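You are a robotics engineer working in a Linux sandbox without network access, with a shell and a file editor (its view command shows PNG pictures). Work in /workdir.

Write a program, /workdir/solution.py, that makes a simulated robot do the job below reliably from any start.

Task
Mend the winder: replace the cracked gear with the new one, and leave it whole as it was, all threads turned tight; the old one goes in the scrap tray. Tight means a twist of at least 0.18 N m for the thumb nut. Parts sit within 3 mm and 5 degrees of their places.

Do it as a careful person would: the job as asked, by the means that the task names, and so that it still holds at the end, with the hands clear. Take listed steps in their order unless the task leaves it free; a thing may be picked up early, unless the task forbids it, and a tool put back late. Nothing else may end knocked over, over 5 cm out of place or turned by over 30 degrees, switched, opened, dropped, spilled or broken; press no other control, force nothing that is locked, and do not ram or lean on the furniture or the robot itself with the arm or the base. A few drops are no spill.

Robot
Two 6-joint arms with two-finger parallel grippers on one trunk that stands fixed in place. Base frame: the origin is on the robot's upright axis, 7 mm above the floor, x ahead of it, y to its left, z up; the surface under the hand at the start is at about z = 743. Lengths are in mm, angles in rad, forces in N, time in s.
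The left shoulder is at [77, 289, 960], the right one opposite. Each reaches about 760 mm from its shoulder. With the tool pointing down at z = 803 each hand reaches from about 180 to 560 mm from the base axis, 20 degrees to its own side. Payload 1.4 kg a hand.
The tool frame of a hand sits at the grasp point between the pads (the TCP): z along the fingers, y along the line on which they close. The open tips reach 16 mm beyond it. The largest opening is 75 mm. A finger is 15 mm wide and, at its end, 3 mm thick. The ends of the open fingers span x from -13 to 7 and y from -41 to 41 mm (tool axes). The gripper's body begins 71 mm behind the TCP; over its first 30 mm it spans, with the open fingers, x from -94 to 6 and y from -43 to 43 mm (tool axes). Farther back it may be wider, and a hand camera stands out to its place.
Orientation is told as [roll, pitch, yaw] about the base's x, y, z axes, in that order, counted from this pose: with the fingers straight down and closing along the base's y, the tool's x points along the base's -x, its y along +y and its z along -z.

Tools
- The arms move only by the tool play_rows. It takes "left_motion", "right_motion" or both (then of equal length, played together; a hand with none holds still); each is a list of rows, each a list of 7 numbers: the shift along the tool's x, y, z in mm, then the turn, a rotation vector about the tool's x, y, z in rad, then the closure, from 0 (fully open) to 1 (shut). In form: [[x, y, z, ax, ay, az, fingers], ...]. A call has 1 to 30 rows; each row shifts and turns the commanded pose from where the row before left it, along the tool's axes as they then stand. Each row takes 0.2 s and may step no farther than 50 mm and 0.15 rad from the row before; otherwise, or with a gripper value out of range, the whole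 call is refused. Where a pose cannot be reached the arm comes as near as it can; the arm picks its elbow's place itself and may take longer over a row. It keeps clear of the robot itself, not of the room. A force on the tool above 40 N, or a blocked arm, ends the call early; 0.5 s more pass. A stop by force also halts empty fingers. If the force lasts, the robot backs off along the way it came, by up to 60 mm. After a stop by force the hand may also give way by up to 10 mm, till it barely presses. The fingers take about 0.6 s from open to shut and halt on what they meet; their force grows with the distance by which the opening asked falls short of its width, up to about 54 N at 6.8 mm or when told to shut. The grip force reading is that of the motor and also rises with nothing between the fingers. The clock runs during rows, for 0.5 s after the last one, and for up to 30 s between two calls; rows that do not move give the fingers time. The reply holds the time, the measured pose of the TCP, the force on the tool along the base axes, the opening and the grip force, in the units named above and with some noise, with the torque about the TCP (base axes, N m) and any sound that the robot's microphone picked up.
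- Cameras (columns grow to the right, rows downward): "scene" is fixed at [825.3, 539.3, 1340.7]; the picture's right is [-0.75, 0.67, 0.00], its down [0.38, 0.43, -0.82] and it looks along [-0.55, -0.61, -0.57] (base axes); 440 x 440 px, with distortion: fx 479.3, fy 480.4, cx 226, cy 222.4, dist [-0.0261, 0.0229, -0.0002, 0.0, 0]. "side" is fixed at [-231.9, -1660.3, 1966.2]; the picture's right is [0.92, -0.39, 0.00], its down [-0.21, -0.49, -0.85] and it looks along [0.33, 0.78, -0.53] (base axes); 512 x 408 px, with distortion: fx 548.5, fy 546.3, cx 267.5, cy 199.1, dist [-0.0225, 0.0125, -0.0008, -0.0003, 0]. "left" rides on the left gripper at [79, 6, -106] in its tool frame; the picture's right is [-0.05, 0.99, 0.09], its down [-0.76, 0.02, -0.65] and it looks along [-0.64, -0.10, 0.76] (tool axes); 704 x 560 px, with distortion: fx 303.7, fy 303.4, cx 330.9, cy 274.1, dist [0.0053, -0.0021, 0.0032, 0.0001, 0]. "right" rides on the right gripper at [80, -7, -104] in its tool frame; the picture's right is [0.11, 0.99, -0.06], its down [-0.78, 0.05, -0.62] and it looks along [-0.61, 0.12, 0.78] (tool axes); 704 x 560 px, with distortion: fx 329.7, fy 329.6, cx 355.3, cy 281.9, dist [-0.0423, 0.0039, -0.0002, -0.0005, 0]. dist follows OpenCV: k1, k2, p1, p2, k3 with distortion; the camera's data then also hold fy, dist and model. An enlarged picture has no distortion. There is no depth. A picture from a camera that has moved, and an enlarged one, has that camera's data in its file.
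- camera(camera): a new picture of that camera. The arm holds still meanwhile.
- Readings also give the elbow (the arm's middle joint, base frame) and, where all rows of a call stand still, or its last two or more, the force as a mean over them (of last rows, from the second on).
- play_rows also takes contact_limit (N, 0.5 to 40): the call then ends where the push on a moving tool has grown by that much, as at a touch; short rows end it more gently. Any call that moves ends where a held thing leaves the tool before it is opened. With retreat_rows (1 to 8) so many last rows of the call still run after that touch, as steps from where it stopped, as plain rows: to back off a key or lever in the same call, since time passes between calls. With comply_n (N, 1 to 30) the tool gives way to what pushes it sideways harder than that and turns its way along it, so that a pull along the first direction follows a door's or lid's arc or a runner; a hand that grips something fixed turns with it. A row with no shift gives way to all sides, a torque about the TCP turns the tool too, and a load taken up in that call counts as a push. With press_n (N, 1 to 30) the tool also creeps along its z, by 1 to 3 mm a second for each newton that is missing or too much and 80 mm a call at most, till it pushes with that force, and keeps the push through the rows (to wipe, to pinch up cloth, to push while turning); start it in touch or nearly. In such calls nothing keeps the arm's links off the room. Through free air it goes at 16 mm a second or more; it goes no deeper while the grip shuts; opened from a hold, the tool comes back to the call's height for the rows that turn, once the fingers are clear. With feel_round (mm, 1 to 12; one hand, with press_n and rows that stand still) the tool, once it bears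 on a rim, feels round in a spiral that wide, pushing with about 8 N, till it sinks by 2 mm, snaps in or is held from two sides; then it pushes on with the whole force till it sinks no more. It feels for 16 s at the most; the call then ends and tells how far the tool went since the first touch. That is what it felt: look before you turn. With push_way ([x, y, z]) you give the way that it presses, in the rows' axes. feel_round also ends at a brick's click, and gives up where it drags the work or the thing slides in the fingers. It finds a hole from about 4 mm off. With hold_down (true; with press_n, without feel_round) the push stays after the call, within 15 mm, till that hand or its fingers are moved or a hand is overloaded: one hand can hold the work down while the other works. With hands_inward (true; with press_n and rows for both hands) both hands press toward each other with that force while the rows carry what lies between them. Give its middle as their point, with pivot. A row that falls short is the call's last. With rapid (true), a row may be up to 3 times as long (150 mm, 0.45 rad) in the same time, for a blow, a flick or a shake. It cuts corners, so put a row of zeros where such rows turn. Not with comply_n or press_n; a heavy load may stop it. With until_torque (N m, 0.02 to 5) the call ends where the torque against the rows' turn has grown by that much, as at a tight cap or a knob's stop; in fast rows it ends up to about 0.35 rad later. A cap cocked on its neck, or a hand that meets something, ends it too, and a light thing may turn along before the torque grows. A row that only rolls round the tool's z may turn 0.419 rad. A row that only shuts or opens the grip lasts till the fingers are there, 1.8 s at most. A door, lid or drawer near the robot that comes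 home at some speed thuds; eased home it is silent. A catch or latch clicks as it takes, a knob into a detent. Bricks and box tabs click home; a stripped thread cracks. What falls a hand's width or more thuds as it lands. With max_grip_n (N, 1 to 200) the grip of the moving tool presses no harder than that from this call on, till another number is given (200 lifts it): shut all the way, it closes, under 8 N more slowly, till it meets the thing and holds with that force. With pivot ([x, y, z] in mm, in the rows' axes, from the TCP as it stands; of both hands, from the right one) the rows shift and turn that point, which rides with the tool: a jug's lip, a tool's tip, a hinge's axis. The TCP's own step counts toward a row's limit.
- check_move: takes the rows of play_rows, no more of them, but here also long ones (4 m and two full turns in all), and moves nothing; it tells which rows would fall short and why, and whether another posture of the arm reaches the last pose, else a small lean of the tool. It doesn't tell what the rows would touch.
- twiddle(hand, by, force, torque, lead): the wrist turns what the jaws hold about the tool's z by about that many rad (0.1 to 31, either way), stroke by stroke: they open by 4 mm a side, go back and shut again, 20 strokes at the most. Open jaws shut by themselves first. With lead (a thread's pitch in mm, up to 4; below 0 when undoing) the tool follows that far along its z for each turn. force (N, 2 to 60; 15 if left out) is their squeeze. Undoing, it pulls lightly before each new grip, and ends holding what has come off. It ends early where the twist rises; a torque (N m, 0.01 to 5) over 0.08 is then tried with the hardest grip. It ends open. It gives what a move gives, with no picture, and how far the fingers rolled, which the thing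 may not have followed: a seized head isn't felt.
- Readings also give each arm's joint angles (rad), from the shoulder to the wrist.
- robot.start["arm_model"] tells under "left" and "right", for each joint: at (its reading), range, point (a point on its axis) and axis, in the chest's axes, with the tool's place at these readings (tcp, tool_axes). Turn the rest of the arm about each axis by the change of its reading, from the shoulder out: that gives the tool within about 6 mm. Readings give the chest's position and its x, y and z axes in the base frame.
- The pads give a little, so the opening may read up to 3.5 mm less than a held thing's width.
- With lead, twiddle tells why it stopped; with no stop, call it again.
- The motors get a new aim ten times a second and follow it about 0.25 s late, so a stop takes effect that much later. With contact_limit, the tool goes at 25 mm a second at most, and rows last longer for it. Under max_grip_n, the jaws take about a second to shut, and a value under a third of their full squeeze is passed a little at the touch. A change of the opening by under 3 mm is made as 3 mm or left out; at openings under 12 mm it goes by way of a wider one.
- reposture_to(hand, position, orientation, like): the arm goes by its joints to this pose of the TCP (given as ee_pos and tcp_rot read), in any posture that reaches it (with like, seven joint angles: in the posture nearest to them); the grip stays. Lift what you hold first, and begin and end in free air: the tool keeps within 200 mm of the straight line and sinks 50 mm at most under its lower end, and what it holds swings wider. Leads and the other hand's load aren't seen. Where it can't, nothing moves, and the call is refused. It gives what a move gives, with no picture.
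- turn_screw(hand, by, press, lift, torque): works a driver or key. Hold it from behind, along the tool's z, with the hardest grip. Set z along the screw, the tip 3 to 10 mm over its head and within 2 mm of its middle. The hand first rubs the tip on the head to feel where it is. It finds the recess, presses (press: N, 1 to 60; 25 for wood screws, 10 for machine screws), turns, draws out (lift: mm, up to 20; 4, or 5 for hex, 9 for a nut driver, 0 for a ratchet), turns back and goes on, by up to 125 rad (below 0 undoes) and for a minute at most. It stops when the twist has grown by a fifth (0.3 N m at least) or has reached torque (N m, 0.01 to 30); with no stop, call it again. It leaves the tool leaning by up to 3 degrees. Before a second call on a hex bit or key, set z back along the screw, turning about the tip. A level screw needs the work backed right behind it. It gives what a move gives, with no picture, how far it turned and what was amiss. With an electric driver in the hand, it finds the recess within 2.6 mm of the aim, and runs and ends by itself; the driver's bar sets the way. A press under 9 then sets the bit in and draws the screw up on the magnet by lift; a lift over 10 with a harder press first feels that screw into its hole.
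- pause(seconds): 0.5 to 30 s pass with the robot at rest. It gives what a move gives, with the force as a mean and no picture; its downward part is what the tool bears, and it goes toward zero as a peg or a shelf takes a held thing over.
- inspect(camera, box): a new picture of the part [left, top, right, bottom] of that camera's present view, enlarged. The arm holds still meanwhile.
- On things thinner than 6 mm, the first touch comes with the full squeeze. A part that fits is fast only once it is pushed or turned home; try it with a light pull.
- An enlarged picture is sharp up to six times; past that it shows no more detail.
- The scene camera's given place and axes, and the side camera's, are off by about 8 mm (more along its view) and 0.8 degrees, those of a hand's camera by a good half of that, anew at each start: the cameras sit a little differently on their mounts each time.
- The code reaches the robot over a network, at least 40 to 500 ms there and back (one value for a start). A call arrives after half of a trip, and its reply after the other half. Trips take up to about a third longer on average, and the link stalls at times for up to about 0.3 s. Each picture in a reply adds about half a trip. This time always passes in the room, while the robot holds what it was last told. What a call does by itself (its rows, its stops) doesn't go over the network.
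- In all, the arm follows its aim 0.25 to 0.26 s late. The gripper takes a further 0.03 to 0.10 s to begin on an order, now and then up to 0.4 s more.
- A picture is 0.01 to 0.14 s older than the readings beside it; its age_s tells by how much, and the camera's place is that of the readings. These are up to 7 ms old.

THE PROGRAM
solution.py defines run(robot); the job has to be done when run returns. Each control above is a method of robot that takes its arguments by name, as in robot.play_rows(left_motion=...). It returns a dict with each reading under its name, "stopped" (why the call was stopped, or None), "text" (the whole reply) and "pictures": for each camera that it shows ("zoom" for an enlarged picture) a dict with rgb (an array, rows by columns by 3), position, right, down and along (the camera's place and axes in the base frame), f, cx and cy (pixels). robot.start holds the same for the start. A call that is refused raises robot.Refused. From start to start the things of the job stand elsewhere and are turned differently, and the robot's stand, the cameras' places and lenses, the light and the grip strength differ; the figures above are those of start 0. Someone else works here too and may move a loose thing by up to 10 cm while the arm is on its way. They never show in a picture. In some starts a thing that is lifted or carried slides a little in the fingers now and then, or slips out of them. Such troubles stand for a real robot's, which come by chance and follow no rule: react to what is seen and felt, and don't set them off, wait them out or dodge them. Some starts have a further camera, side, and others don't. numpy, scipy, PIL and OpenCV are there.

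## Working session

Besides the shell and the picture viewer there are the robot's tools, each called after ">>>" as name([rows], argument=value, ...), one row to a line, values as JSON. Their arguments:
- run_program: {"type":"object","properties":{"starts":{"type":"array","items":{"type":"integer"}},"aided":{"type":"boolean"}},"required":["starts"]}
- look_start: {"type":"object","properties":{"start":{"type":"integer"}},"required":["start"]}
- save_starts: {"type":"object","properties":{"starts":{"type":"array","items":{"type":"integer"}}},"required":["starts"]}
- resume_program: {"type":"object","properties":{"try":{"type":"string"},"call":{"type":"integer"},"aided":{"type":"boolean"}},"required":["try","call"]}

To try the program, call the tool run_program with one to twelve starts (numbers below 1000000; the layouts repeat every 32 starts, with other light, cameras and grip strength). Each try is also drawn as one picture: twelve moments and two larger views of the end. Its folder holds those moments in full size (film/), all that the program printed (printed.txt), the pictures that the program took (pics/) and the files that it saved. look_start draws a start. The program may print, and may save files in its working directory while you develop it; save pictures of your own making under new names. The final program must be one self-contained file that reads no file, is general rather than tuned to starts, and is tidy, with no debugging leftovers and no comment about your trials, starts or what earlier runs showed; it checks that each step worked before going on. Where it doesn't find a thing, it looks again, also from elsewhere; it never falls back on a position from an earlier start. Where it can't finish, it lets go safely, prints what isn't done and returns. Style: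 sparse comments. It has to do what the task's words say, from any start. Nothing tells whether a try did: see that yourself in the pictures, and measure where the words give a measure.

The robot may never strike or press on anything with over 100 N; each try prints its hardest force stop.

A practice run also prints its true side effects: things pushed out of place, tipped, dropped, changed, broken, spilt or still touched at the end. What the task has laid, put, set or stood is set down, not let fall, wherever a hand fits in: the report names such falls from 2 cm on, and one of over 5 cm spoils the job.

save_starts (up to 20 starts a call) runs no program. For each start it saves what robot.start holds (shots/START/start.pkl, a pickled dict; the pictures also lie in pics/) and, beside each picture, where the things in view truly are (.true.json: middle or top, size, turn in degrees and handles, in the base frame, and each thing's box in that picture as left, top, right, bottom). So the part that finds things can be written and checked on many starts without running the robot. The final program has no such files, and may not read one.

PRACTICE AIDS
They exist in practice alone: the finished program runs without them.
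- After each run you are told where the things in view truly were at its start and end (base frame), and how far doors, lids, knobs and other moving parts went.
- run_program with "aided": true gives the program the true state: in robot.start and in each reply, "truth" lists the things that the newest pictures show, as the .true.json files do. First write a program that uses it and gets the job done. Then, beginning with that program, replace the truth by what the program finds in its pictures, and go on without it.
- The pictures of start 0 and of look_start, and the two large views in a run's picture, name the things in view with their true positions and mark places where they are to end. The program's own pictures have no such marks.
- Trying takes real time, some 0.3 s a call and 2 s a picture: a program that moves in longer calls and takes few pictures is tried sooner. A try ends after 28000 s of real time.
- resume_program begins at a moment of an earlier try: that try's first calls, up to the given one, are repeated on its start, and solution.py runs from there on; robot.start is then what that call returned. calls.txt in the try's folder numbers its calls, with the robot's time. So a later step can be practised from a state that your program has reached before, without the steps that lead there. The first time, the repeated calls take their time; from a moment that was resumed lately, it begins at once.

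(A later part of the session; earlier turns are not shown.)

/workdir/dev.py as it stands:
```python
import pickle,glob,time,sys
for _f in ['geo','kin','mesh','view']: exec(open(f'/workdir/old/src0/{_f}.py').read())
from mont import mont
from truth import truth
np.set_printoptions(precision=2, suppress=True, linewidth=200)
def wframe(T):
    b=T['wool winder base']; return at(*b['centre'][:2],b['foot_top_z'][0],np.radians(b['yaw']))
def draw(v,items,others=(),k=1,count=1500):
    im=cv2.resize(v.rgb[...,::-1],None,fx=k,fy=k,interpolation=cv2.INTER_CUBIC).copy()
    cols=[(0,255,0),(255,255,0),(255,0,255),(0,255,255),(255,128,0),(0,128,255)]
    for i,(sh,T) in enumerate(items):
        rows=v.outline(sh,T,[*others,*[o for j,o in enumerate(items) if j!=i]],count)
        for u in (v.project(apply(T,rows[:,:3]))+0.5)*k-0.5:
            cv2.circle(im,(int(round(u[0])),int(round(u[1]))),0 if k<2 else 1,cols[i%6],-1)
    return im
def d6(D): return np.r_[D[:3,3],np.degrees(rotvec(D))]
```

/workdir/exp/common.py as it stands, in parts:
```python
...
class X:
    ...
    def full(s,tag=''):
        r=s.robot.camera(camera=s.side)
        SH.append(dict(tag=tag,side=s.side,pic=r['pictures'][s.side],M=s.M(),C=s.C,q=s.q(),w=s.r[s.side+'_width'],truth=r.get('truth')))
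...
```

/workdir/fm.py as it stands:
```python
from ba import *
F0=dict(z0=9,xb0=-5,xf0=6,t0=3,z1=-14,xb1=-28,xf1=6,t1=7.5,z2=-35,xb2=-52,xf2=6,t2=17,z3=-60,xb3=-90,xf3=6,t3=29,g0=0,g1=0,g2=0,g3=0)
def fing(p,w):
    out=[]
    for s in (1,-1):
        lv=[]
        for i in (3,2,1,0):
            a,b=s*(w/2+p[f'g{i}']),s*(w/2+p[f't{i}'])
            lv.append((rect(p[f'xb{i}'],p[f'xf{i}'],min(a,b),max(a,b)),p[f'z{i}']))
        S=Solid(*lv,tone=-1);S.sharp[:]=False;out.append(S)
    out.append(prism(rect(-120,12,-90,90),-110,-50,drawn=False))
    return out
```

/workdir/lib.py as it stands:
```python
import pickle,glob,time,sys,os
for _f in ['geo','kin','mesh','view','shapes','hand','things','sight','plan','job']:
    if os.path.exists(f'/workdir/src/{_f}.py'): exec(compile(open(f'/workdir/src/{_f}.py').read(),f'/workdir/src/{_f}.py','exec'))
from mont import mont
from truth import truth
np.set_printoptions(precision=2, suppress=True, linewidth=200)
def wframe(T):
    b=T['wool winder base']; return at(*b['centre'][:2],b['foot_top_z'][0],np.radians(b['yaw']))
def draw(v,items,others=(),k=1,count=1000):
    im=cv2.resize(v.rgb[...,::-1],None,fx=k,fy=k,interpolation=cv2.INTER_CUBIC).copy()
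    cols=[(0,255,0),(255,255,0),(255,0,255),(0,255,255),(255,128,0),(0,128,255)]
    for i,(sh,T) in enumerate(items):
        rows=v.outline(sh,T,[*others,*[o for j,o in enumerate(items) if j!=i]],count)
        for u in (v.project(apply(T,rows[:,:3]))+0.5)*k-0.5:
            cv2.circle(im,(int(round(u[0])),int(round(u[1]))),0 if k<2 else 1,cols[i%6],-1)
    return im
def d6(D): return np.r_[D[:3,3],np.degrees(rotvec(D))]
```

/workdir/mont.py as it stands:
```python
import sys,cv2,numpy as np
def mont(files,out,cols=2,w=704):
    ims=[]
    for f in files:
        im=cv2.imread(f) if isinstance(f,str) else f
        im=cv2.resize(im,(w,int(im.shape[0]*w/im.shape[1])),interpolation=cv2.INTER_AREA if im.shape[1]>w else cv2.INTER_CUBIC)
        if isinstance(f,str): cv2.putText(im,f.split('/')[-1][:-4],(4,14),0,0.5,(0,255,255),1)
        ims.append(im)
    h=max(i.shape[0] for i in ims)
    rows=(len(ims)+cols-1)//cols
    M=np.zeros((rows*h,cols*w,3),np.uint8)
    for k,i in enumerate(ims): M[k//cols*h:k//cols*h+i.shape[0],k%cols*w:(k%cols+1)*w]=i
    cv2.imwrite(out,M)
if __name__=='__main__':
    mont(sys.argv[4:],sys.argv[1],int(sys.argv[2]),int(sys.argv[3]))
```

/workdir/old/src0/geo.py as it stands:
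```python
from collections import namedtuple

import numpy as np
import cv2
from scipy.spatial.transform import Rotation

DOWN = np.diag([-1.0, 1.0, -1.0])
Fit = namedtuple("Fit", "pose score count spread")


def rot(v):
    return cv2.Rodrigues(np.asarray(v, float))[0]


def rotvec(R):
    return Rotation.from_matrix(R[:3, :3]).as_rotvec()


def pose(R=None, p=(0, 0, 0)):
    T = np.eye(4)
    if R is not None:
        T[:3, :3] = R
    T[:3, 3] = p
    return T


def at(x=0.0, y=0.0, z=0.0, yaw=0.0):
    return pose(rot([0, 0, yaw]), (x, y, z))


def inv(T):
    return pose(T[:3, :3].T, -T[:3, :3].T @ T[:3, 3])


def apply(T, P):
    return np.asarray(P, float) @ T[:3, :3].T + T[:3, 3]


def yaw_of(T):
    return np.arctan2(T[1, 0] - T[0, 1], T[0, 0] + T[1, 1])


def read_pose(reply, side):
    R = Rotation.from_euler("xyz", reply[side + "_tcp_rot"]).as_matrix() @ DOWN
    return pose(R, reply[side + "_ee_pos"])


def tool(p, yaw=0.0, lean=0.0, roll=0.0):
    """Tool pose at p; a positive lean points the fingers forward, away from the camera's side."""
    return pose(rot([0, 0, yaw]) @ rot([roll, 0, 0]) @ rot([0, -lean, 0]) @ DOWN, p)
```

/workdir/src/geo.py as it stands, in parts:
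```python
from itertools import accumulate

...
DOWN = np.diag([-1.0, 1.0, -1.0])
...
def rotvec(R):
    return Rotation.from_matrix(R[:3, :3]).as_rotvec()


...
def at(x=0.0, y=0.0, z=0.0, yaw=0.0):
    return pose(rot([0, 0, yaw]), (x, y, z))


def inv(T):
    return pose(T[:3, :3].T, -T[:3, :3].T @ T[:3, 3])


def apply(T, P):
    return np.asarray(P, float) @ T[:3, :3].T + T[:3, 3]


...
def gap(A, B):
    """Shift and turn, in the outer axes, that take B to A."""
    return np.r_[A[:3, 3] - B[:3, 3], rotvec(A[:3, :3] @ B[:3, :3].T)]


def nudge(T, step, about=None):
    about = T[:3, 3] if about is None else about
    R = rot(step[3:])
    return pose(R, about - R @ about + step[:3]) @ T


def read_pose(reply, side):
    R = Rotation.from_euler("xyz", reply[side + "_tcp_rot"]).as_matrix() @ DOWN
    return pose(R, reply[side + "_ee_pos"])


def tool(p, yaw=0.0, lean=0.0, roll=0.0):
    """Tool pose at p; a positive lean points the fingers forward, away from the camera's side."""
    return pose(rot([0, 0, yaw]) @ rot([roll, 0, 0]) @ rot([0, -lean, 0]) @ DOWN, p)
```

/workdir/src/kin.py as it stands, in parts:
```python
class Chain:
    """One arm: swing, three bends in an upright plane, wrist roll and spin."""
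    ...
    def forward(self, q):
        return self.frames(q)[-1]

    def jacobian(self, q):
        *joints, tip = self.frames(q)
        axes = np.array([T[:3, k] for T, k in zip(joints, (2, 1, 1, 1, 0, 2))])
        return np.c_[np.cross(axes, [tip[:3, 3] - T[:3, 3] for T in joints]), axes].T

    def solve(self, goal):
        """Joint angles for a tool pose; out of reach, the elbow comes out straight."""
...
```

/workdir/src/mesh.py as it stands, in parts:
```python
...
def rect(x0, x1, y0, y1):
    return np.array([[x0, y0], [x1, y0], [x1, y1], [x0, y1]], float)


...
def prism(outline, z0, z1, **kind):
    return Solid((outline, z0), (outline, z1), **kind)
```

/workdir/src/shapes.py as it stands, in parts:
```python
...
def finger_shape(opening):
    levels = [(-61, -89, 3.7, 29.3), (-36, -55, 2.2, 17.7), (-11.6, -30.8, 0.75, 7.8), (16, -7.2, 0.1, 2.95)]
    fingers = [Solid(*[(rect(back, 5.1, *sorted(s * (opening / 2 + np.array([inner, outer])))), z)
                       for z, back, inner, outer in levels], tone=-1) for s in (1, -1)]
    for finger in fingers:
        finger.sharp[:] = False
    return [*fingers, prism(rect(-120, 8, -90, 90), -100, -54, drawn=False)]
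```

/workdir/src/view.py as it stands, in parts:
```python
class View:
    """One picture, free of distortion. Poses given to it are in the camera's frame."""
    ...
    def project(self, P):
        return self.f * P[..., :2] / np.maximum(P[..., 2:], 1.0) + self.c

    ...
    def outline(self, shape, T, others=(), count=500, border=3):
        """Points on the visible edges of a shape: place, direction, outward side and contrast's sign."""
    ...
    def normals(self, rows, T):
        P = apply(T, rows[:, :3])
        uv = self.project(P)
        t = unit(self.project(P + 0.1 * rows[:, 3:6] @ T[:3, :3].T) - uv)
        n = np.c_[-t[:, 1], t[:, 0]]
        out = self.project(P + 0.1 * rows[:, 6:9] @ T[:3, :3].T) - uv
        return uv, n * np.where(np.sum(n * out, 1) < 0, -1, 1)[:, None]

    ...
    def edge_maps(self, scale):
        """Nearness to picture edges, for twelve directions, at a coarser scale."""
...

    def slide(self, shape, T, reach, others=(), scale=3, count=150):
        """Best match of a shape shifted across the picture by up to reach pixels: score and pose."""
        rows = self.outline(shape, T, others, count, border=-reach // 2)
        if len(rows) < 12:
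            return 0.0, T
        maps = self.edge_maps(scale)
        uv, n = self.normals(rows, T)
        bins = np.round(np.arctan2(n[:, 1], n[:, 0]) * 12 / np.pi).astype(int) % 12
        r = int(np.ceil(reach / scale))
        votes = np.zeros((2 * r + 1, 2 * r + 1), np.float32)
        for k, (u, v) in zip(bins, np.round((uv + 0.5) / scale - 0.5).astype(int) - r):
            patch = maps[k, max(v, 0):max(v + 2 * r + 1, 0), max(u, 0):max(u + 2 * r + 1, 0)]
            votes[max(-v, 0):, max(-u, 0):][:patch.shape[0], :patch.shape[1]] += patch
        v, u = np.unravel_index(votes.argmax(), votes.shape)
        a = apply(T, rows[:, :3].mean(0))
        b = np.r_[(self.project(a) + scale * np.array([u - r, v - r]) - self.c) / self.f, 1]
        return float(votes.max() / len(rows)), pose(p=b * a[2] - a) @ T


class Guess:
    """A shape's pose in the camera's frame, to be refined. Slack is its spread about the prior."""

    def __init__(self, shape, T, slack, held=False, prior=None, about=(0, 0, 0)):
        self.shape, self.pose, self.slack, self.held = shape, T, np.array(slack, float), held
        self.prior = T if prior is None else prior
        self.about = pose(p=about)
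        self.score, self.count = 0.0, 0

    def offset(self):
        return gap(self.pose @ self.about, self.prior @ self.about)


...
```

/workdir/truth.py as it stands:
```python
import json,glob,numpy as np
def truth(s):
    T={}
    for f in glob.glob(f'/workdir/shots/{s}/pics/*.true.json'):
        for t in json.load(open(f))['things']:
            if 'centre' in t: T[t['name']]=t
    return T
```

View /tmp/m.png

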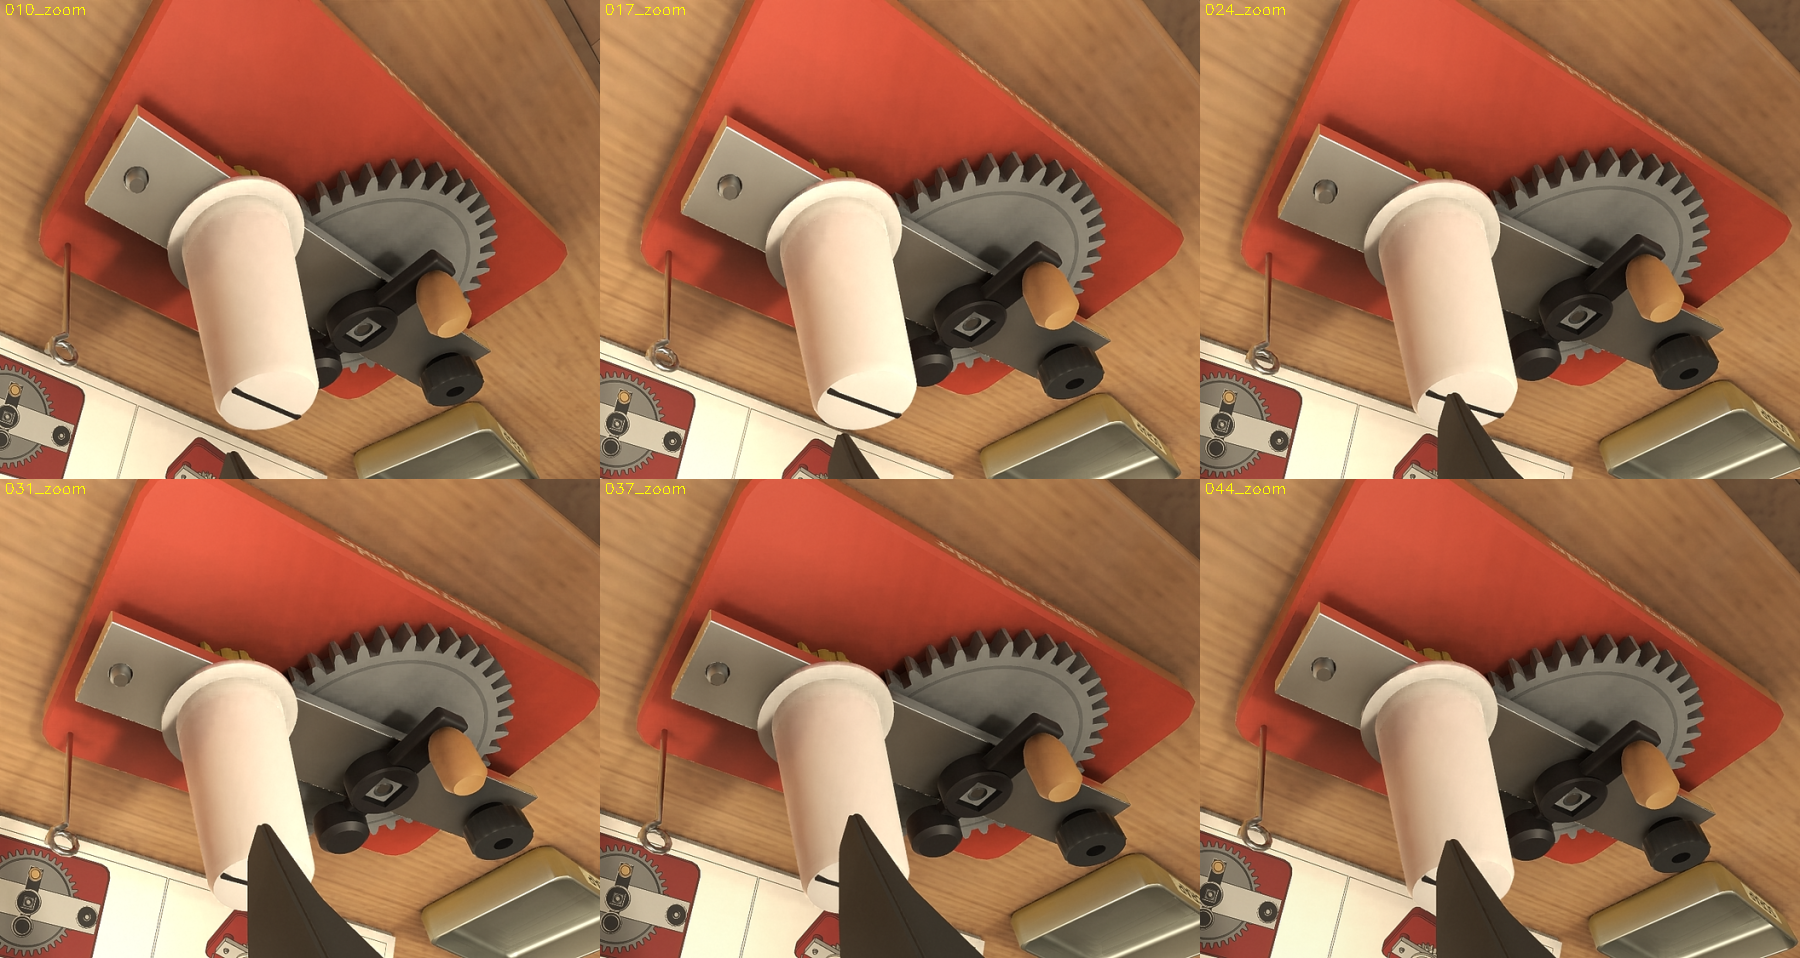

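```bash
cd /workdir && cat exp/fit_arm.py; cat runs/005_start0/pics/010_zoom.json; echo; cat runs/005_start0/pics/000_right.json; echo; ./py -c "
from lib import *
S=pickle.load(open('shots/0/start.pkl','rb'))
c=Chain(S,'right'); print(c.wrist,c.drop,c.shoulder,c.upper,c.fore)
SH=pickle.load(open('runs/006_start0/shots.pkl','rb'))
m=inv(read_pose(S,'right'))@View(S['pictures']['right']).pose
for s in SH[:4]: print(d6(inv(m)@inv(s['M'])@View(s['pic']).pose), s['pic']['f'],s['pic']['cx'])
print(S['text'][:600]); print(S.keys())
"; head -5 runs/006_start0/calls.txt
```

```text
from dev import *
from scipy.optimize import least_squares
C=pickle.load(open('cal.pkl','rb'))
for st in (0,14):
  for h in ('left','right'):
    ch=Chain(pickle.load(open(f'shots/{st}/start.pkl','rb')),h)
    D=[(ch.solve(M,q),W@inv(T)@mount) for s,side,M,q,mount,W,T in C if s==st and side==h]
    for name,use in [('offs',[]),('flex',[6,7,8]),('flex+tool',[6,7,8,9,10,11,12,13,14]),('all',range(6,21))]:
        sd=np.r_[[.04]*6,[1e-6]*15];full=np.r_[[.04]*6,[.03]*3,[1.5]*3,[.006]*3,[2]*3,[.01]*3];sd[list(use)]=full[list(use)];sd[15:18]=1;sd[20]=.01
        def res(x,raw=False):
            x=x*sd;out=[]
            for q,T in D:
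                _,J=ch.forward(q);lever=(J[:3]+np.cross(J[3:].T,T[:3,:3]@[-44,0,-150]).T)[2]/400
                A=pose(rot(x[18:21]),x[15:18])@ch.forward(q+x[:6]-np.r_[0,x[6:9],x[8],0]*lever)[0]@pose(rot(x[12:15]),x[9:12])
                out.append(np.r_[T[:3,3]-A[:3,3],200*rotvec(T@inv(A))])
            return np.array(out) if raw else np.r_[np.ravel(out),x/sd]
        r=least_squares(res,np.zeros(21))
        print(st,h,name,res(r.x,1).std(0),(r.x*sd*np.r_[[1000]*9,1,1,1,[1000]*3,1,1,1,[1000]*3]).round(1).tolist() if name in('flex','all') else '')
{"position": [374.6, -201.7, 988.0], "right": [-0.6999, 0.714, 0.0201], "down": [0.3605, 0.3288, 0.8728], "along": [0.6166, 0.6181, -0.4875], "f": 629.8, "cx": 133.9, "cy": 572.5, "age_s": 0.025}
{"position": [217.5, -156.5, 1090.7], "right": [-0.1264, 0.9897, 0.0673], "down": [0.7775, 0.0567, 0.6263], "along": [0.6161, 0.1315, -0.7767], "f": 329.7, "cx": 355.3, "cy": 281.9, "fy": 329.6, "dist": [-0.0423, 0.0039, -0.0002, -0.0005, 0], "model": "radial", "age_s": 0.021}
[ -43.96    0.01 -166.29] [ -0.03  -0.   -73.92] 20.00013439984434 263.9846397046616 252.19912767493867
[-0.1  -0.33  0.19 -0.06 -0.02 -0.03] 907.2 418.7
[ 0.39 -0.17  0.14  0.05 -0.03 -0.14] 618.6 586.1
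[ 0.08 -0.22  0.13  0.04 -0.   -0.04] 748.8 221.4
[ 0.24 -0.42  0.04 -0.04 -0.09 -0.  ] 616.6 4.1
t: 0.0
left_ee_pos: [313.9, 110.3, 989.6]
left_tcp_rot: [-0.019, -0.004, -0.016]
left_ft_force: [-0.5, 0.4, -0.4]
left_ft_torque: [0.01, -0.01, 0.03]
left_width: 74.9
left_finger_force: 0.0
left_joint angles: [0.564, 0.302, 0.0, 1.438, 1.389, 1.557, 0.546]
left_elbow: [143.0, 247.1, 1212.1]
right_ee_pos: [297.8, -148.6, 987.7]
right_tcp_rot: [0.008, -0.005, 0.014]
right_ft_force: [0.2, -0.4, -0.4]
right_ft_torque: [-0.01, 0.0, 0.03]
right_width: 74.9
right_finger_force: 0.0
right_joint angles: [0.492, 0.176, 0.0, 1.602, 1.356, 1.566, 0.478]
right_elbow: [118.2, -268.9, 1220.1]
chest position: 
dict_keys(['stopped', 'text', 't', 'left_ee_pos', 'left_tcp_rot', 'left_ft_force', 'left_ft_torque', 'left_width', 'left_finger_force', 'left_joint angles', 'left_elbow', 'right_ee_pos', 'right_tcp_rot', 'right_ft_force', 'right_ft_torque', 'right_width', 'right_finger_force', 'right_joint angles', 'right_elbow', 'chest position', 'chest axes', 'pictures', 'arm_model'])
1 2.4 s play_rows
2 4.3 s play_rows
3 5.7 s play_rows
4 8.2 s play_rows
5 10.7 s play_rows
```

```bash
cd /workdir && cat > exp/e5.py <<'EOF'
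np.set_printoptions(precision=2, suppress=True, linewidth=200)
LOG=open('log.txt','w')
def log(*a): print(*a,file=LOG,flush=True)
class X:
    def __init__(s,robot,side):
        s.robot=robot;s.side=side;s.aim=read_pose(robot.start,side);s.r=robot.start;s.g=0;s.chain=Chain(robot.start,side)
    def M(s): return read_pose(s.r,s.side)
    def q(s): return s.chain.solve(s.M())
    def path(s,Ts,tag='',mm=30,**k):
        rows=[]
        for goal in Ts:
            step=gap(goal,s.aim);n=int(max(np.linalg.norm(step[:3])/mm,np.linalg.norm(step[3:])/.12))+1
            for _ in range(n):
                A=nudge(s.aim,step/n);D=inv(s.aim)@A;rows.append([*map(float,D[:3,3]),*map(float,rotvec(D)),s.g]);s.aim=A
        s.r=s.robot.play_rows(**{s.side+'_motion':rows},**k)
        if tag: s.rep(tag)
    def rep(s,tag):
        log(tag,'t',s.r['t'],'M',s.M()[:3,3],'err',gap(s.M(),s.aim)[:3],'dq',(s.chain.solve(s.aim)-s.q())*1000,'tau',s.tau(),'F',s.r[s.side+'_ft_force'],s.r['stopped'])
    def tau(s):
        F=s.r.get(s.side+'_mean force',s.r[s.side+'_ft_force'])
        return -s.chain.jacobian(s.q()).T@np.r_[np.array(F)/1000,s.r[s.side+'_ft_torque']]
    def probe(s,tag):
        q=s.chain.solve(s.aim);E=[]
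        for sg in (1,-1):
            s.path([s.chain.forward(q+sg*.05*k) for k in (1,1,1,.8,.6,.4,.2,0,0,0)]);E.append(gap(s.M(),s.aim))
        log('PROBE',tag,np.mean(E,0)*[1,1,1,1000,1000,1000])
def run(robot):
    R=X(robot,'right');ch=R.chain
    G=tool([440,-260,840],0.1,0.3);R.g=1
    R.path([G]*4,'start');R.probe('ref')
    q=R.q();R.path([ch.forward(q)]*5,'relaxed')
    d=np.array([7,26,20,18,20,13])*.6e-3
    for j in range(6):
        t=[]
        for sg in (1,-1):
            R.path([ch.forward(q+sg*d*np.eye(6)[j])]*8);t.append((R.tau(),R.q()))
        log('K',j,(t[0][0]-t[1][0])/(2*d[j]),'moved',(t[0][1]-t[1][1])*1000)
    R.path([G]*2)
    R.path([at(z=-130)@G],'touch',mm=6,contact_limit=12);log(R.r['text'])
    R.aim=R.M();R.path([R.aim]*5,'still');R.path([at(z=90)@R.aim]*3,'up');R.probe('after contact stop')
    R.r=robot.reposture_to(hand='right',position=[440,-260,840],orientation=list(Rotation.from_matrix(G[:3,:3]@DOWN).as_euler('xyz')));R.aim=G;R.rep('repost');log(R.r['text'][:200]);R.probe('after reposture')
    R.path([at(z=-70)@G]*3,'near')
    R.path([R.aim]*10,'press',press_n=10,push_way=list(G[:3,:3].T@[0,0,-1]));log(R.r['text'])
    R.aim=R.M();R.path([R.aim]*5,'still');R.path([at(z=90)@R.aim]*3,'up');R.probe('after press')
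    R.r=robot.reposture_to(hand='right',position=[440,-260,840],orientation=list(Rotation.from_matrix(G[:3,:3]@DOWN).as_euler('xyz')));R.aim=G
    R.path([tool([500,-400,930],0,.3)]);R.path([tool([660,-480,930],0,0)],'far');log(R.r['text'])
    R.path([tool([500,-400,930],0,.3)],'back');R.probe('after far')
EOF
cat src/geo.py src/kin.py src/mesh.py exp/e5.py > solution.py
```

```text
(no output)
```

>>> run_program(starts=[0], aided=true)

```text
start 0: the program ran to its end; ended at 85 s after 37 calls; force stops 0; side effects: none; picture: runs/007_start0/film.png
truly, at the start (base frame, mm): wool winder base middle [425.0, -14.0, 788.0], turned -75.0 degrees; large gear middle [418.0, 13.0, 779.0], turned -75.0 degrees; new gear middle [520.0, -218.0, 759.0], turned -104.0 degrees; gear bridge middle [425.0, -14.0, 780.0], turned -75.0 degrees; crank middle [418.0, 12.0, 805.0], turned -75.0 degrees; winding cone middle [439.0, -67.0, 829.0], turned -75.0 degrees; thumb nut middle [399.0, 85.0, 794.0], turned -75.0 degrees; cracked gear middle [442.0, -66.0, 779.0], turned -75.0 degrees; scrap tray top [442.0, 270.0, 747.0], turned -85.0 degrees; scrap tray middle [442.0, 270.0, 757.0], turned -85.0 degrees; leaflet middle [659.0, 37.0, 876.0], turned -79.0 degrees; pen cap middle [578.0, -317.0, 750.0], turned -46.0 degrees; felt pen middle [622.0, -275.0, 749.0], turned -46.0 degrees; thread take-up lever middle [749.0, 173.0, 1015.0], slid to 0.0 (shut 0.0, open 34.0)
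truly, at the end (base frame, mm): wool winder base middle [425.0, -14.0, 788.0], turned -75.0 degrees; large gear middle [418.0, 13.0, 779.0], turned -75.0 degrees; new gear middle [520.0, -218.0, 759.0], turned -104.0 degrees; gear bridge middle [425.0, -14.0, 780.0], turned -75.0 degrees; crank middle [418.0, 12.0, 805.0], turned -75.0 degrees; winding cone middle [439.0, -67.0, 829.0], turned -75.0 degrees; thumb nut middle [399.0, 85.0, 794.0], turned -75.0 degrees; cracked gear middle [442.0, -66.0, 779.0], turned -75.0 degrees; scrap tray top [442.0, 270.0, 747.0], turned -85.0 degrees; pen cap middle [578.0, -317.0, 750.0], turned -46.0 degrees; felt pen middle [622.0, -275.0, 749.0], turned -46.0 degrees; scrap tray middle [442.0, 270.0, 757.0], turned -85.0 degrees; leaflet middle [659.0, 37.0, 876.0], turned -79.0 degrees; sewing pedal middle [775.0, -444.0, 780.0], turned to -0.0 degrees (shut 0.0, open 12.0); foot control middle [776.0, -444.0, 756.0], turned -79.0 degrees; lint brush middle [795.0, -277.0, 747.0], turned 21.0 degrees
truly, parts that move: thread take-up lever slides from 0 (shut) to 34 (open) mm: 0 at the start, 0 to 0 on the way, 0 at the end; stitch selector dial turns from 0 (shut) to 180 (open) degrees: 60 at the start, 60 to 60 on the way, 60 at the end; sewing pedal turns from 0 (shut) to 12 (open) degrees: -0 at the start, -0 to -0 on the way, -0 at the end
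```

```bash
cd /workdir && grep -v '^left_\|^chest\|^right_' $(ls -d runs/* | tail -1)/log.txt
```

```text
start t 2.8 M [ 442.5 -257.9  851.7] err [ 2.5  2.1 11.7] dq [ -5.21  23.77  14.53 -21.36   5.13  15.38] tau [-0.15  0.95  0.73  0.07 -0.06  0.05] F [0.2, 0.8, 1.0] None
PROBE ref [-0.6  -0.8  -0.05  2.71  1.9  -4.34]
relaxed t 10.2 M [ 453.8 -265.6  853.9] err [ 0.5 -1.   0.7] dq [ 1.77  1.21  0.93 -0.17  2.12  0.2 ] tau [ 0.05  0.08 -0.09 -0.13  0.04 -0.04] F [0.0, 0.5, 0.2] None
K 0 [33.5   5.71 25.46 18.92  8.61 -2.82] moved [ 2.81  0.01 -0.89  0.9  -0.28 -0.76]
K 1 [ -1.89   6.49 -33.05 -30.36  -0.05   0.5 ] moved [-1.07  1.73 -0.29  0.51  2.06  0.05]
K 2 [ -4.49  51.18 101.87  58.89  -0.27  -0.34] moved [ 0.4  -0.54  1.24 -0.65 -2.14 -0.38]
K 3 [ 6.45 -3.16 -2.89  0.17  0.78 -1.86] moved [ 2.46 -0.29  0.87 -0.52 -2.51 -1.37]
K 4 [-1.72  9.18 29.18 18.21  1.54 -2.33] moved [ 2.03 -0.95  2.   -2.12  3.32  0.92]
K 5 [ 1.71 27.37 67.59 41.91 -4.41  5.13] moved [ 1.05 -0.11 -0.26  0.39 -1.67  0.89]
touch t 43.7 M [ 446.3 -264.1  759.4] err [ 6.3 -4.1 49.4] dq [   5.95  134.56   23.   -141.77   16.88    8.59] tau [-0.46  1.13  0.83  0.15 -0.11  0.  ] F [0.6, 1.2, 3.0] stopped in row 20 (right hand): the force on the tool changed by as much as was asked; the commanded pose now lies on the row's line, as far along as the tool got
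t: 43.7
right joints allow a turn about the tool's z of: [2.094, -2.094]
stopped in row 20 (right hand): the force on the tool changed by as much as was asked; the commanded pose now lies on the row's line, as far along as the tool got
still t 45.4 M [ 446.3 -264.1  759.4] err [0. 0. 0.] dq [0. 0. 0. 0. 0. 0.] tau [-0.    1.07  0.5  -0.03  0.07  0.01] F [0.2, 0.3, 3.1] None
up t 47.2 M [ 440.1 -265.2  835.1] err [ -6.2  -1.1 -14.3] dq [  1.48 -25.73 -21.46  18.23  -1.08  -2.26] tau [ 0.02 -1.09 -0.8  -0.07 -0.    0.  ] F [-1.7, -0.9, -3.7] None
PROBE after contact stop [-2.1  -0.1  -1.6   1.5   6.28  1.8 ]
repost t 53.8 M [ 449.7 -264.5  852.5] err [ 9.7 -4.5 12.5] dq [ 4.48 19.35 20.93 -1.74 26.33 14.59] tau [0.53 0.84 0.63 0.12 0.28 0.06] F [0.2, -1.0, 2.2] None
t: 53.8
PROBE after reposture [-0.45  0.2  -1.2   0.08  5.15  0.36]
near t 61.2 M [ 445.1 -263.5  778.3] err [ 5.1 -3.5  8.3] dq [  4.06  15.7   13.76 -15.7   17.44  10.39] tau [0.32 0.88 0.55 0.02 0.19 0.09] F [-0.3, 0.7, 3.1] None
press t 63.9 M [ 447.  -263.4  758.4] err [  7.   -3.4 -11.6] dq [  4.34 -39.32   5.64  49.47  16.76   8.21] tau [ 0.18  2.09  0.82 -0.19  0.12  0.07] F [-3.4, 0.3, 13.1] None
t: 63.9
right joints allow a turn about the tool's z of: [2.094, -2.094]
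still t 65.6 M [ 447.  -263.4  758.4] err [0. 0. 0.] dq [0. 0. 0. 0. 0. 0.] tau [ 0.21  3.95  1.39 -0.43  0.12  0.03] F [-3.0, -0.9, 12.2] None
up t 67.4 M [ 435.5 -265.   811. ] err [-11.5  -1.6 -37.4] dq [  0.54 -61.18 -72.2   94.4    0.8   -2.29] tau [ 0.11 -1.11 -0.68  0.04  0.09  0.09] F [-0.5, -0.2, -3.0] None
PROBE after press [ -6.55   1.85 -24.95  12.45  21.35  13.29]
far t 77.2 M [ 547.7 -419.1  938.4] err [-112.3   60.9    8.4] dq [-37.03 168.65 -75.35 150.69 -45.93  50.91] tau [-0.13 -0.02 -0.49 -0.88 -0.07  0.11] F [-3.7, 1.3, 0.0] None
t: 77.2
right hand out of reach, approached as far as the arm can: row 2 (row 2: joint 4 at its end (1 is at the shoulder); short by 11.0 mm and 0.017 rad)
right joints allow a turn about the tool's z of: [2.269, -1.745]
back t 79.2 M [ 380.1 -347.1  887.8] err [-119.9   52.9  -42.2] dq [ -72.95  584.93 -981.03  557.74   12.63   70.8 ] tau [ 0.29  0.48  1.96  1.28  0.27 -0.13] F [5.4, -1.7, 0.5] None
PROBE after far [-111.25   58.45  -33.35    1.09 -220.43    2.78]
```

```bash
cd /workdir
cat > src/hand.py <<'EOF'


FRICTION = np.array([6, 22, 15, 17, 19, 12]) * 1e-3
STIFFNESS = np.array([80, 80, 80, 10, 10, 10]) * 1e3
PLAY = np.array([4, 2, 2, 3, 3, 2]) * 1e-3


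class Trouble(Exception):
    pass


class Hand:
    """An arm that learns its own friction and, from pictures, how far its readings are off."""

    def __init__(self, robot, side):
        self.robot, self.side, self.reply = robot, side, robot.start
        self.chain = Chain(robot.start, side)
        self.aim, self.adrift = read_pose(robot.start, side), False
        self.q = self.chain.solve(self.aim)
        self.lens = robot.start["pictures"][side]
        self.mount = self.told_mount = inv(self.aim) @ View(self.lens).pose
        self.closure, self.held, self.grip = 0.0, None, None
        self.friction, self.bias = FRICTION.copy(), np.zeros(6)
        # Joint offsets, sag of the three bends, place of the arm's foot, and play that changes on the way.
        self.errors = np.zeros(21)
        self.cov = np.diag(np.r_[[0.04] * 6, [0.02] * 3, 12, 12, 12, 0.006, 0.006, 0.03, PLAY] ** 2)

    def reading(self, name):
        return np.array(self.reply[f"{self.side}_{name}"])

    def model(self, q, errors):
        frames = self.chain.frames(q)
        weight = apply(frames[-1], self.chain.wrist)
        levers = np.array([(weight - T[:3, 3]) @ frames[0][:3, 0] for T in frames[1:4]]) / 400
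        bent = q + errors[:6] + errors[15:] + np.r_[0, errors[6:9] * levers, 0, 0]
        return nudge(self.chain.forward(bent), errors[9:15], self.chain.foot)

    @property
    def pose(self):
        return self.model(self.q, self.errors)

    @property
    def camera(self):
        return self.pose @ self.mount

    def joints(self, goal, rounds=4):
        q = self.chain.solve(goal)
        for _ in range(rounds):
            q = self.chain.solve(goal @ inv(self.model(q, self.errors)) @ self.chain.forward(q))
        return q

    def slopes(self, arm):
        now = self.pose @ arm
        return np.array([gap(self.model(self.q, self.errors + d) @ arm, now) for d in 1e-4 * np.eye(21)]).T / 1e-4

    def doubt(self, point):
        J = self.slopes(inv(self.pose) @ pose(p=point))
        return np.sqrt(np.diag(J @ self.cov @ J.T))

    def calibrate(self, seen, point, spread):
        arm, prior = inv(seen) @ pose(p=point), self.errors
        self.cov[15:, 15:] += np.diag(PLAY ** 2 / 4)
        for _ in range(2):
            J = self.slopes(arm)
            gain = self.cov @ J.T @ np.linalg.inv(J @ self.cov @ J.T + np.diag(spread ** 2))
            self.errors = prior + gain @ (gap(seen @ arm, self.pose @ arm) + J @ (self.errors - prior))
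        self.cov -= gain @ J @ self.cov

    def moved_to(self, reading):
        q = self.chain.solve(reading)
        kept = np.exp(-np.sum((q - self.q) ** 2) / 0.15)
        fade = np.r_[np.ones(15), np.full(6, kept)]
        self.q, self.errors, self.cov = q, self.errors * fade, self.cov * np.outer(fade, fade)
        self.cov[15:, 15:] += np.diag(PLAY ** 2 * (1 - kept ** 2))
        if self.held:
            self.held.pose = self.pose @ self.grip

    def call(self, control, **arguments):
        self.reply = getattr(self.robot, control)(**arguments)
        self.moved_to(read_pose(self.reply, self.side))

    def picture(self, point=None, radius=None):
        if point is None:
            view = View(self.robot.camera(camera=self.side)["pictures"][self.side])
        else:
            p, size = apply(inv(self.camera), point), np.array(self.lens["rgb"].shape[1::-1])
            scale = self.lens["f"] / max(p[2], 30)
            half = size / 2 * np.clip(2 * radius * scale / size[1], 1 / 6, 1)
            middle = np.clip(p[:2] * scale + (self.lens["cx"], self.lens["cy"]), half, size - half)
            box = [int(v) for v in (*(middle - half), *(middle + half))]
            view = View(self.robot.inspect(camera=self.side, box=box)["pictures"]["zoom"])
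        self.moved_to(view.pose @ inv(self.told_mount))
        return view

    def play(self, qs, **options):
        """Commands these joint angles, a row each. Tells whether all of them ran."""
        rows = []
        for q in qs:
            step = gap(self.chain.forward(np.clip(q, self.chain.low, self.chain.high)), self.aim)
            n = int(max(np.linalg.norm(step[:3]) / 48, np.linalg.norm(step[3:]) / 0.145)) + 1
            for _ in range(n):
                after = nudge(self.aim, step / n)
                row, self.aim = inv(self.aim) @ after, after
                rows.append([float(v) for v in (*row[:3, 3], *rotvec(row), self.closure)])
        for k in range(0, len(rows), 30):
            self.call("play_rows", **{self.side + "_motion": rows[k:k + 30]}, **options)
            if self.reply["stopped"] or "out of reach" in self.reply["text"]:
                self.aim, self.adrift = read_pose(self.reply, self.side), True
                return False
        return True

    def regain_aim(self):
        """After a stop the commanded pose is known only roughly; a move to a stated pose fixes it."""
        self.aim, self.adrift = read_pose(self.reply, self.side), False
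        self.call("reposture_to", hand=self.side, position=self.reading("ee_pos").tolist(),
                  orientation=self.reading("tcp_rot").tolist(), like=self.reading("joint angles").tolist())

    def lead(self, way):
        return self.bias + way * self.friction

    def relax(self):
        return self.play([self.q + self.bias])

    def follow(self, poses, **options):
        """Moves through the poses, each joint's command leading by what its friction holds it back."""
        qs = np.array([self.q] + [self.joints(T) for T in poses])
        ahead = qs[np.minimum(np.arange(1, len(qs)) + 1, len(qs) - 1)] - qs[np.maximum(np.arange(len(qs) - 1) - 1, 0)]
        rows = list(qs[1:] + self.lead(np.clip(ahead / 0.006, -1, 1)))
        return self.play(rows + [rows[-1], qs[-1] + self.bias, qs[-1] + self.bias], **options)

    def glide(self, goal, pace=6.0, **options):
        start = self.pose
        step = gap(goal, start)
        n = int(max(np.linalg.norm(step[:3]), 250 * np.linalg.norm(step[3:])) / pace) + 1
        return self.follow([nudge(start, step * k / n) for k in range(1, n + 1)], **options)

    def settle(self, goal, rise, learn=True):
        """Comes down on the goal from above, each joint from a known side. Returns what is missing."""
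        q, top = self.joints(goal), self.joints(at(z=rise) @ goal)
        way = np.where(q - self.joints(at(z=8) @ goal) < -0.002, -1, 1)
        slack = way * np.maximum(0, 0.014 - way * (q - top))
        n = int(rise / 5) + 2
        rows = [self.q + (top - self.q) * k + self.lead(np.clip((top - self.q) / 0.006, -1, 1)) for k in (0.5, 1)]
        rows += [top - slack + self.lead(-way)] * 2 + [top - slack + self.lead(way)]
        rows += [self.joints(at(z=rise * k / n) @ goal) + self.lead(way) for k in range(n, -1, -1)]
        if self.play(rows + [rows[-1]] * 2 + [q + self.bias] * 2) and learn:
            short = np.clip(q - self.q, -0.012, 0.012)
            self.bias = self.bias + 0.35 * short
            self.friction = np.clip(self.friction + 0.35 * way * short, 0.3 * FRICTION, 2.5 * FRICTION)
        return gap(goal, self.pose)

    def open(self, width):
        self.closure = float(np.clip(1 - width / 75, 0, 1))
        self.play([self.q + self.bias] * 4)

    def shut(self, force):
        self.closure = 1.0
        self.play([self.q + self.bias] * 8, max_grip_n=force)
        return float(self.reading("width"))
EOF
cat > src/things.py <<'EOF'


class Thing:
    """A thing on the bench. Seat: its place on the winder; depth: how far it is lifted to come free;
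    width and pinch: how wide it is where it is held, and the height of the fingertips on it."""

    def __init__(self, name, shape, seat=None, depth=0, width=0, pinch=0, period=2 * np.pi, seated=True):
        self.name, self.shape, self.seat, self.depth = name, shape, seat, depth
        self.width, self.pinch, self.period = width, pinch, period
        self.seated = seated and seat is not None
        self.pose = None
        self.low, self.high = np.min([s.low for s in shape], 0), np.max([s.high for s in shape], 0)
        self.radius = np.linalg.norm(self.high - self.low) / 2
        self.points = surface(shape, 6)

    @property
    def middle(self):
        return apply(self.pose, (self.low + self.high) / 2)


def surface(shape, spacing):
    """Points along all edges of a shape."""
    ends = np.concatenate([s.edges[:, :2] for s in shape])
    P = np.concatenate([np.linspace(a, b, int(np.linalg.norm(b - a) / spacing) + 2) for a, b in ends])
    return P[np.unique(np.round(2 * P / spacing), axis=0, return_index=True)[1]]


@lru_cache(None)
def hand_points(opening):
    body = [prism(rect(x, x + 26, -y, y), -130, -56) for x in range(-96, 0, 26) for y in (25, 50, 72)]
    camera = [prism(rect(8, 104, -y, y), -135, -88) for y in (10, 28)]
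    return np.r_[surface(finger_shape(opening)[:2], 3), surface(body + camera, 8)]


class Terrain:
    """Heights of the things on the table, each grown sideways by a margin."""

    def __init__(self, things, table, margin):
        self.grid = np.full((900, 500), table, np.float32)
        blocks = [apply(t.pose, s.edges[:, 0]) for t in things for s in t.shape if len(s.faces)]
        for P in sorted(blocks, key=lambda P: P[:, 2].max()):
            cv2.fillConvexPoly(self.grid, cv2.convexHull(self.cells(P)), float(P[:, 2].max()))
        size = 2 * round(margin / 2) + 1
        self.grid = cv2.dilate(self.grid, cv2.getStructuringElement(cv2.MORPH_ELLIPSE, (size, size)))

    @staticmethod
    def cells(P):
        return np.clip(np.round((P[..., :2] + (0, 900)) / 2), 0, (499, 899)).astype(np.int32)

    def depth(self, P):
        """How far the points have to rise to be clear."""
        u, v = self.cells(P).T
        return float(np.max(self.grid[v, u] - P[:, 2]))
EOF
sed -i 's/^from itertools import accumulate/from functools import lru_cache\nfrom itertools import accumulate/' src/geo.py
./py - <<'EOF'
import re
s=open('/workdir/src/view.py').read()
a=s.index('    def slide(');b=s.index('class Guess')
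s=s[:a]+'''    def slide(self, items, reach, hiders=(), scale=3, count=120):
        """Best match of shapes shifted together by up to reach pixels: its score and the shift in space."""
        found = []
        for shape, T in items:
            rows = self.outline(shape, T, [*hiders, *[o for o in items if o[0] is not shape]], count, -reach // 2)
            found.append(np.column_stack([*self.normals(rows, T), apply(T, rows[:, :3])]))
        found = np.concatenate(found)
        if len(found) < 12:
            return 0.0, np.eye(4)
        maps = self.edge_maps(scale)
        bins = np.round(np.arctan2(found[:, 3], found[:, 2]) * 12 / np.pi).astype(int) % 12
        r = int(np.ceil(reach / scale))
        votes = np.zeros((2 * r + 1, 2 * r + 1), np.float32)
        for k, (u, v) in zip(bins, np.round((found[:, :2] + 0.5) / scale - 0.5).astype(int) - r):
            patch = maps[k, max(v, 0):max(v + 2 * r + 1, 0), max(u, 0):max(u + 2 * r + 1, 0)]
            votes[max(-v, 0):, max(-u, 0):][:patch.shape[0], :patch.shape[1]] += patch
        votes *= 1 - 0.15 * np.add.outer(*[np.linspace(-1, 1, 2 * r + 1) ** 2] * 2)
        v, u = np.unravel_index(votes.argmax(), votes.shape)
        a = found[:, 4:].mean(0)
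        b = np.r_[(self.project(a) + scale * np.array([u - r, v - r]) - self.c) / self.f, 1]
        return float(votes.max() / len(found)), pose(p=b * a[2] - a)


'''+s[b:]
open('/workdir/src/view.py','w').write(s)
EOF
cat exp/fit_fingers.py
```

```text
from fm import *
SH=pickle.load(open('runs/004_start0/shots.pkl','rb'))
obs=[];poses={};fns={}
def fn(w):
    if w not in fns: fns[w]=lambda p:fing(p,w)
    return fns[w]
for s in SH:
    if s['tag'].startswith('fing'):
        v=View(s['pic']);poses['r0']=inv(v.pose)@s['M'];obs.append((v,fn(s['w']),'r0',[]))
for st in range(16):
    d=pickle.load(open(f'shots/{st}/start.pkl','rb'))
    for h in ('left','right'):
        v=View(d['pictures'][h]);k=h[0]+str(st);poses[k]=inv(v.pose)@read_pose(d,h);obs.append((v,fn(d[h+'_width']),k,[]))
pri=dict(poses);p={**F0,**pickle.load(open('f1.pkl','rb'))};p.pop('gap',0)
for it in range(2):
    for v,f,k,_ in obs[8:]:
        sc,T=v.slide(f(p),pri[k],20,scale=2); poses[k]=v.fit(f(p),T,np.array([3,3,3,.01,.01,.01]),prior=pri[k]).pose
    p,poses=bundle(obs,poses,p,[k for k in p if k not in('z2','z3')],reaches=(16,12,10,8,6,4,3,3,2),priors=pri,pslack=np.array([3,3,3,.005,.005,.005]))
    D=np.array([d6(inv(pri[k])@poses[k]) for k in poses]);print(D.mean(0),D.std(0))
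pickle.dump(p,open('f2.pkl','wb'))
mont([draw(v,[(f(p),poses[k])],o,count=1000) for v,f,k,o in [obs[i] for i in (0,4,6,12)]],'/tmp/m.png',2,704)
```

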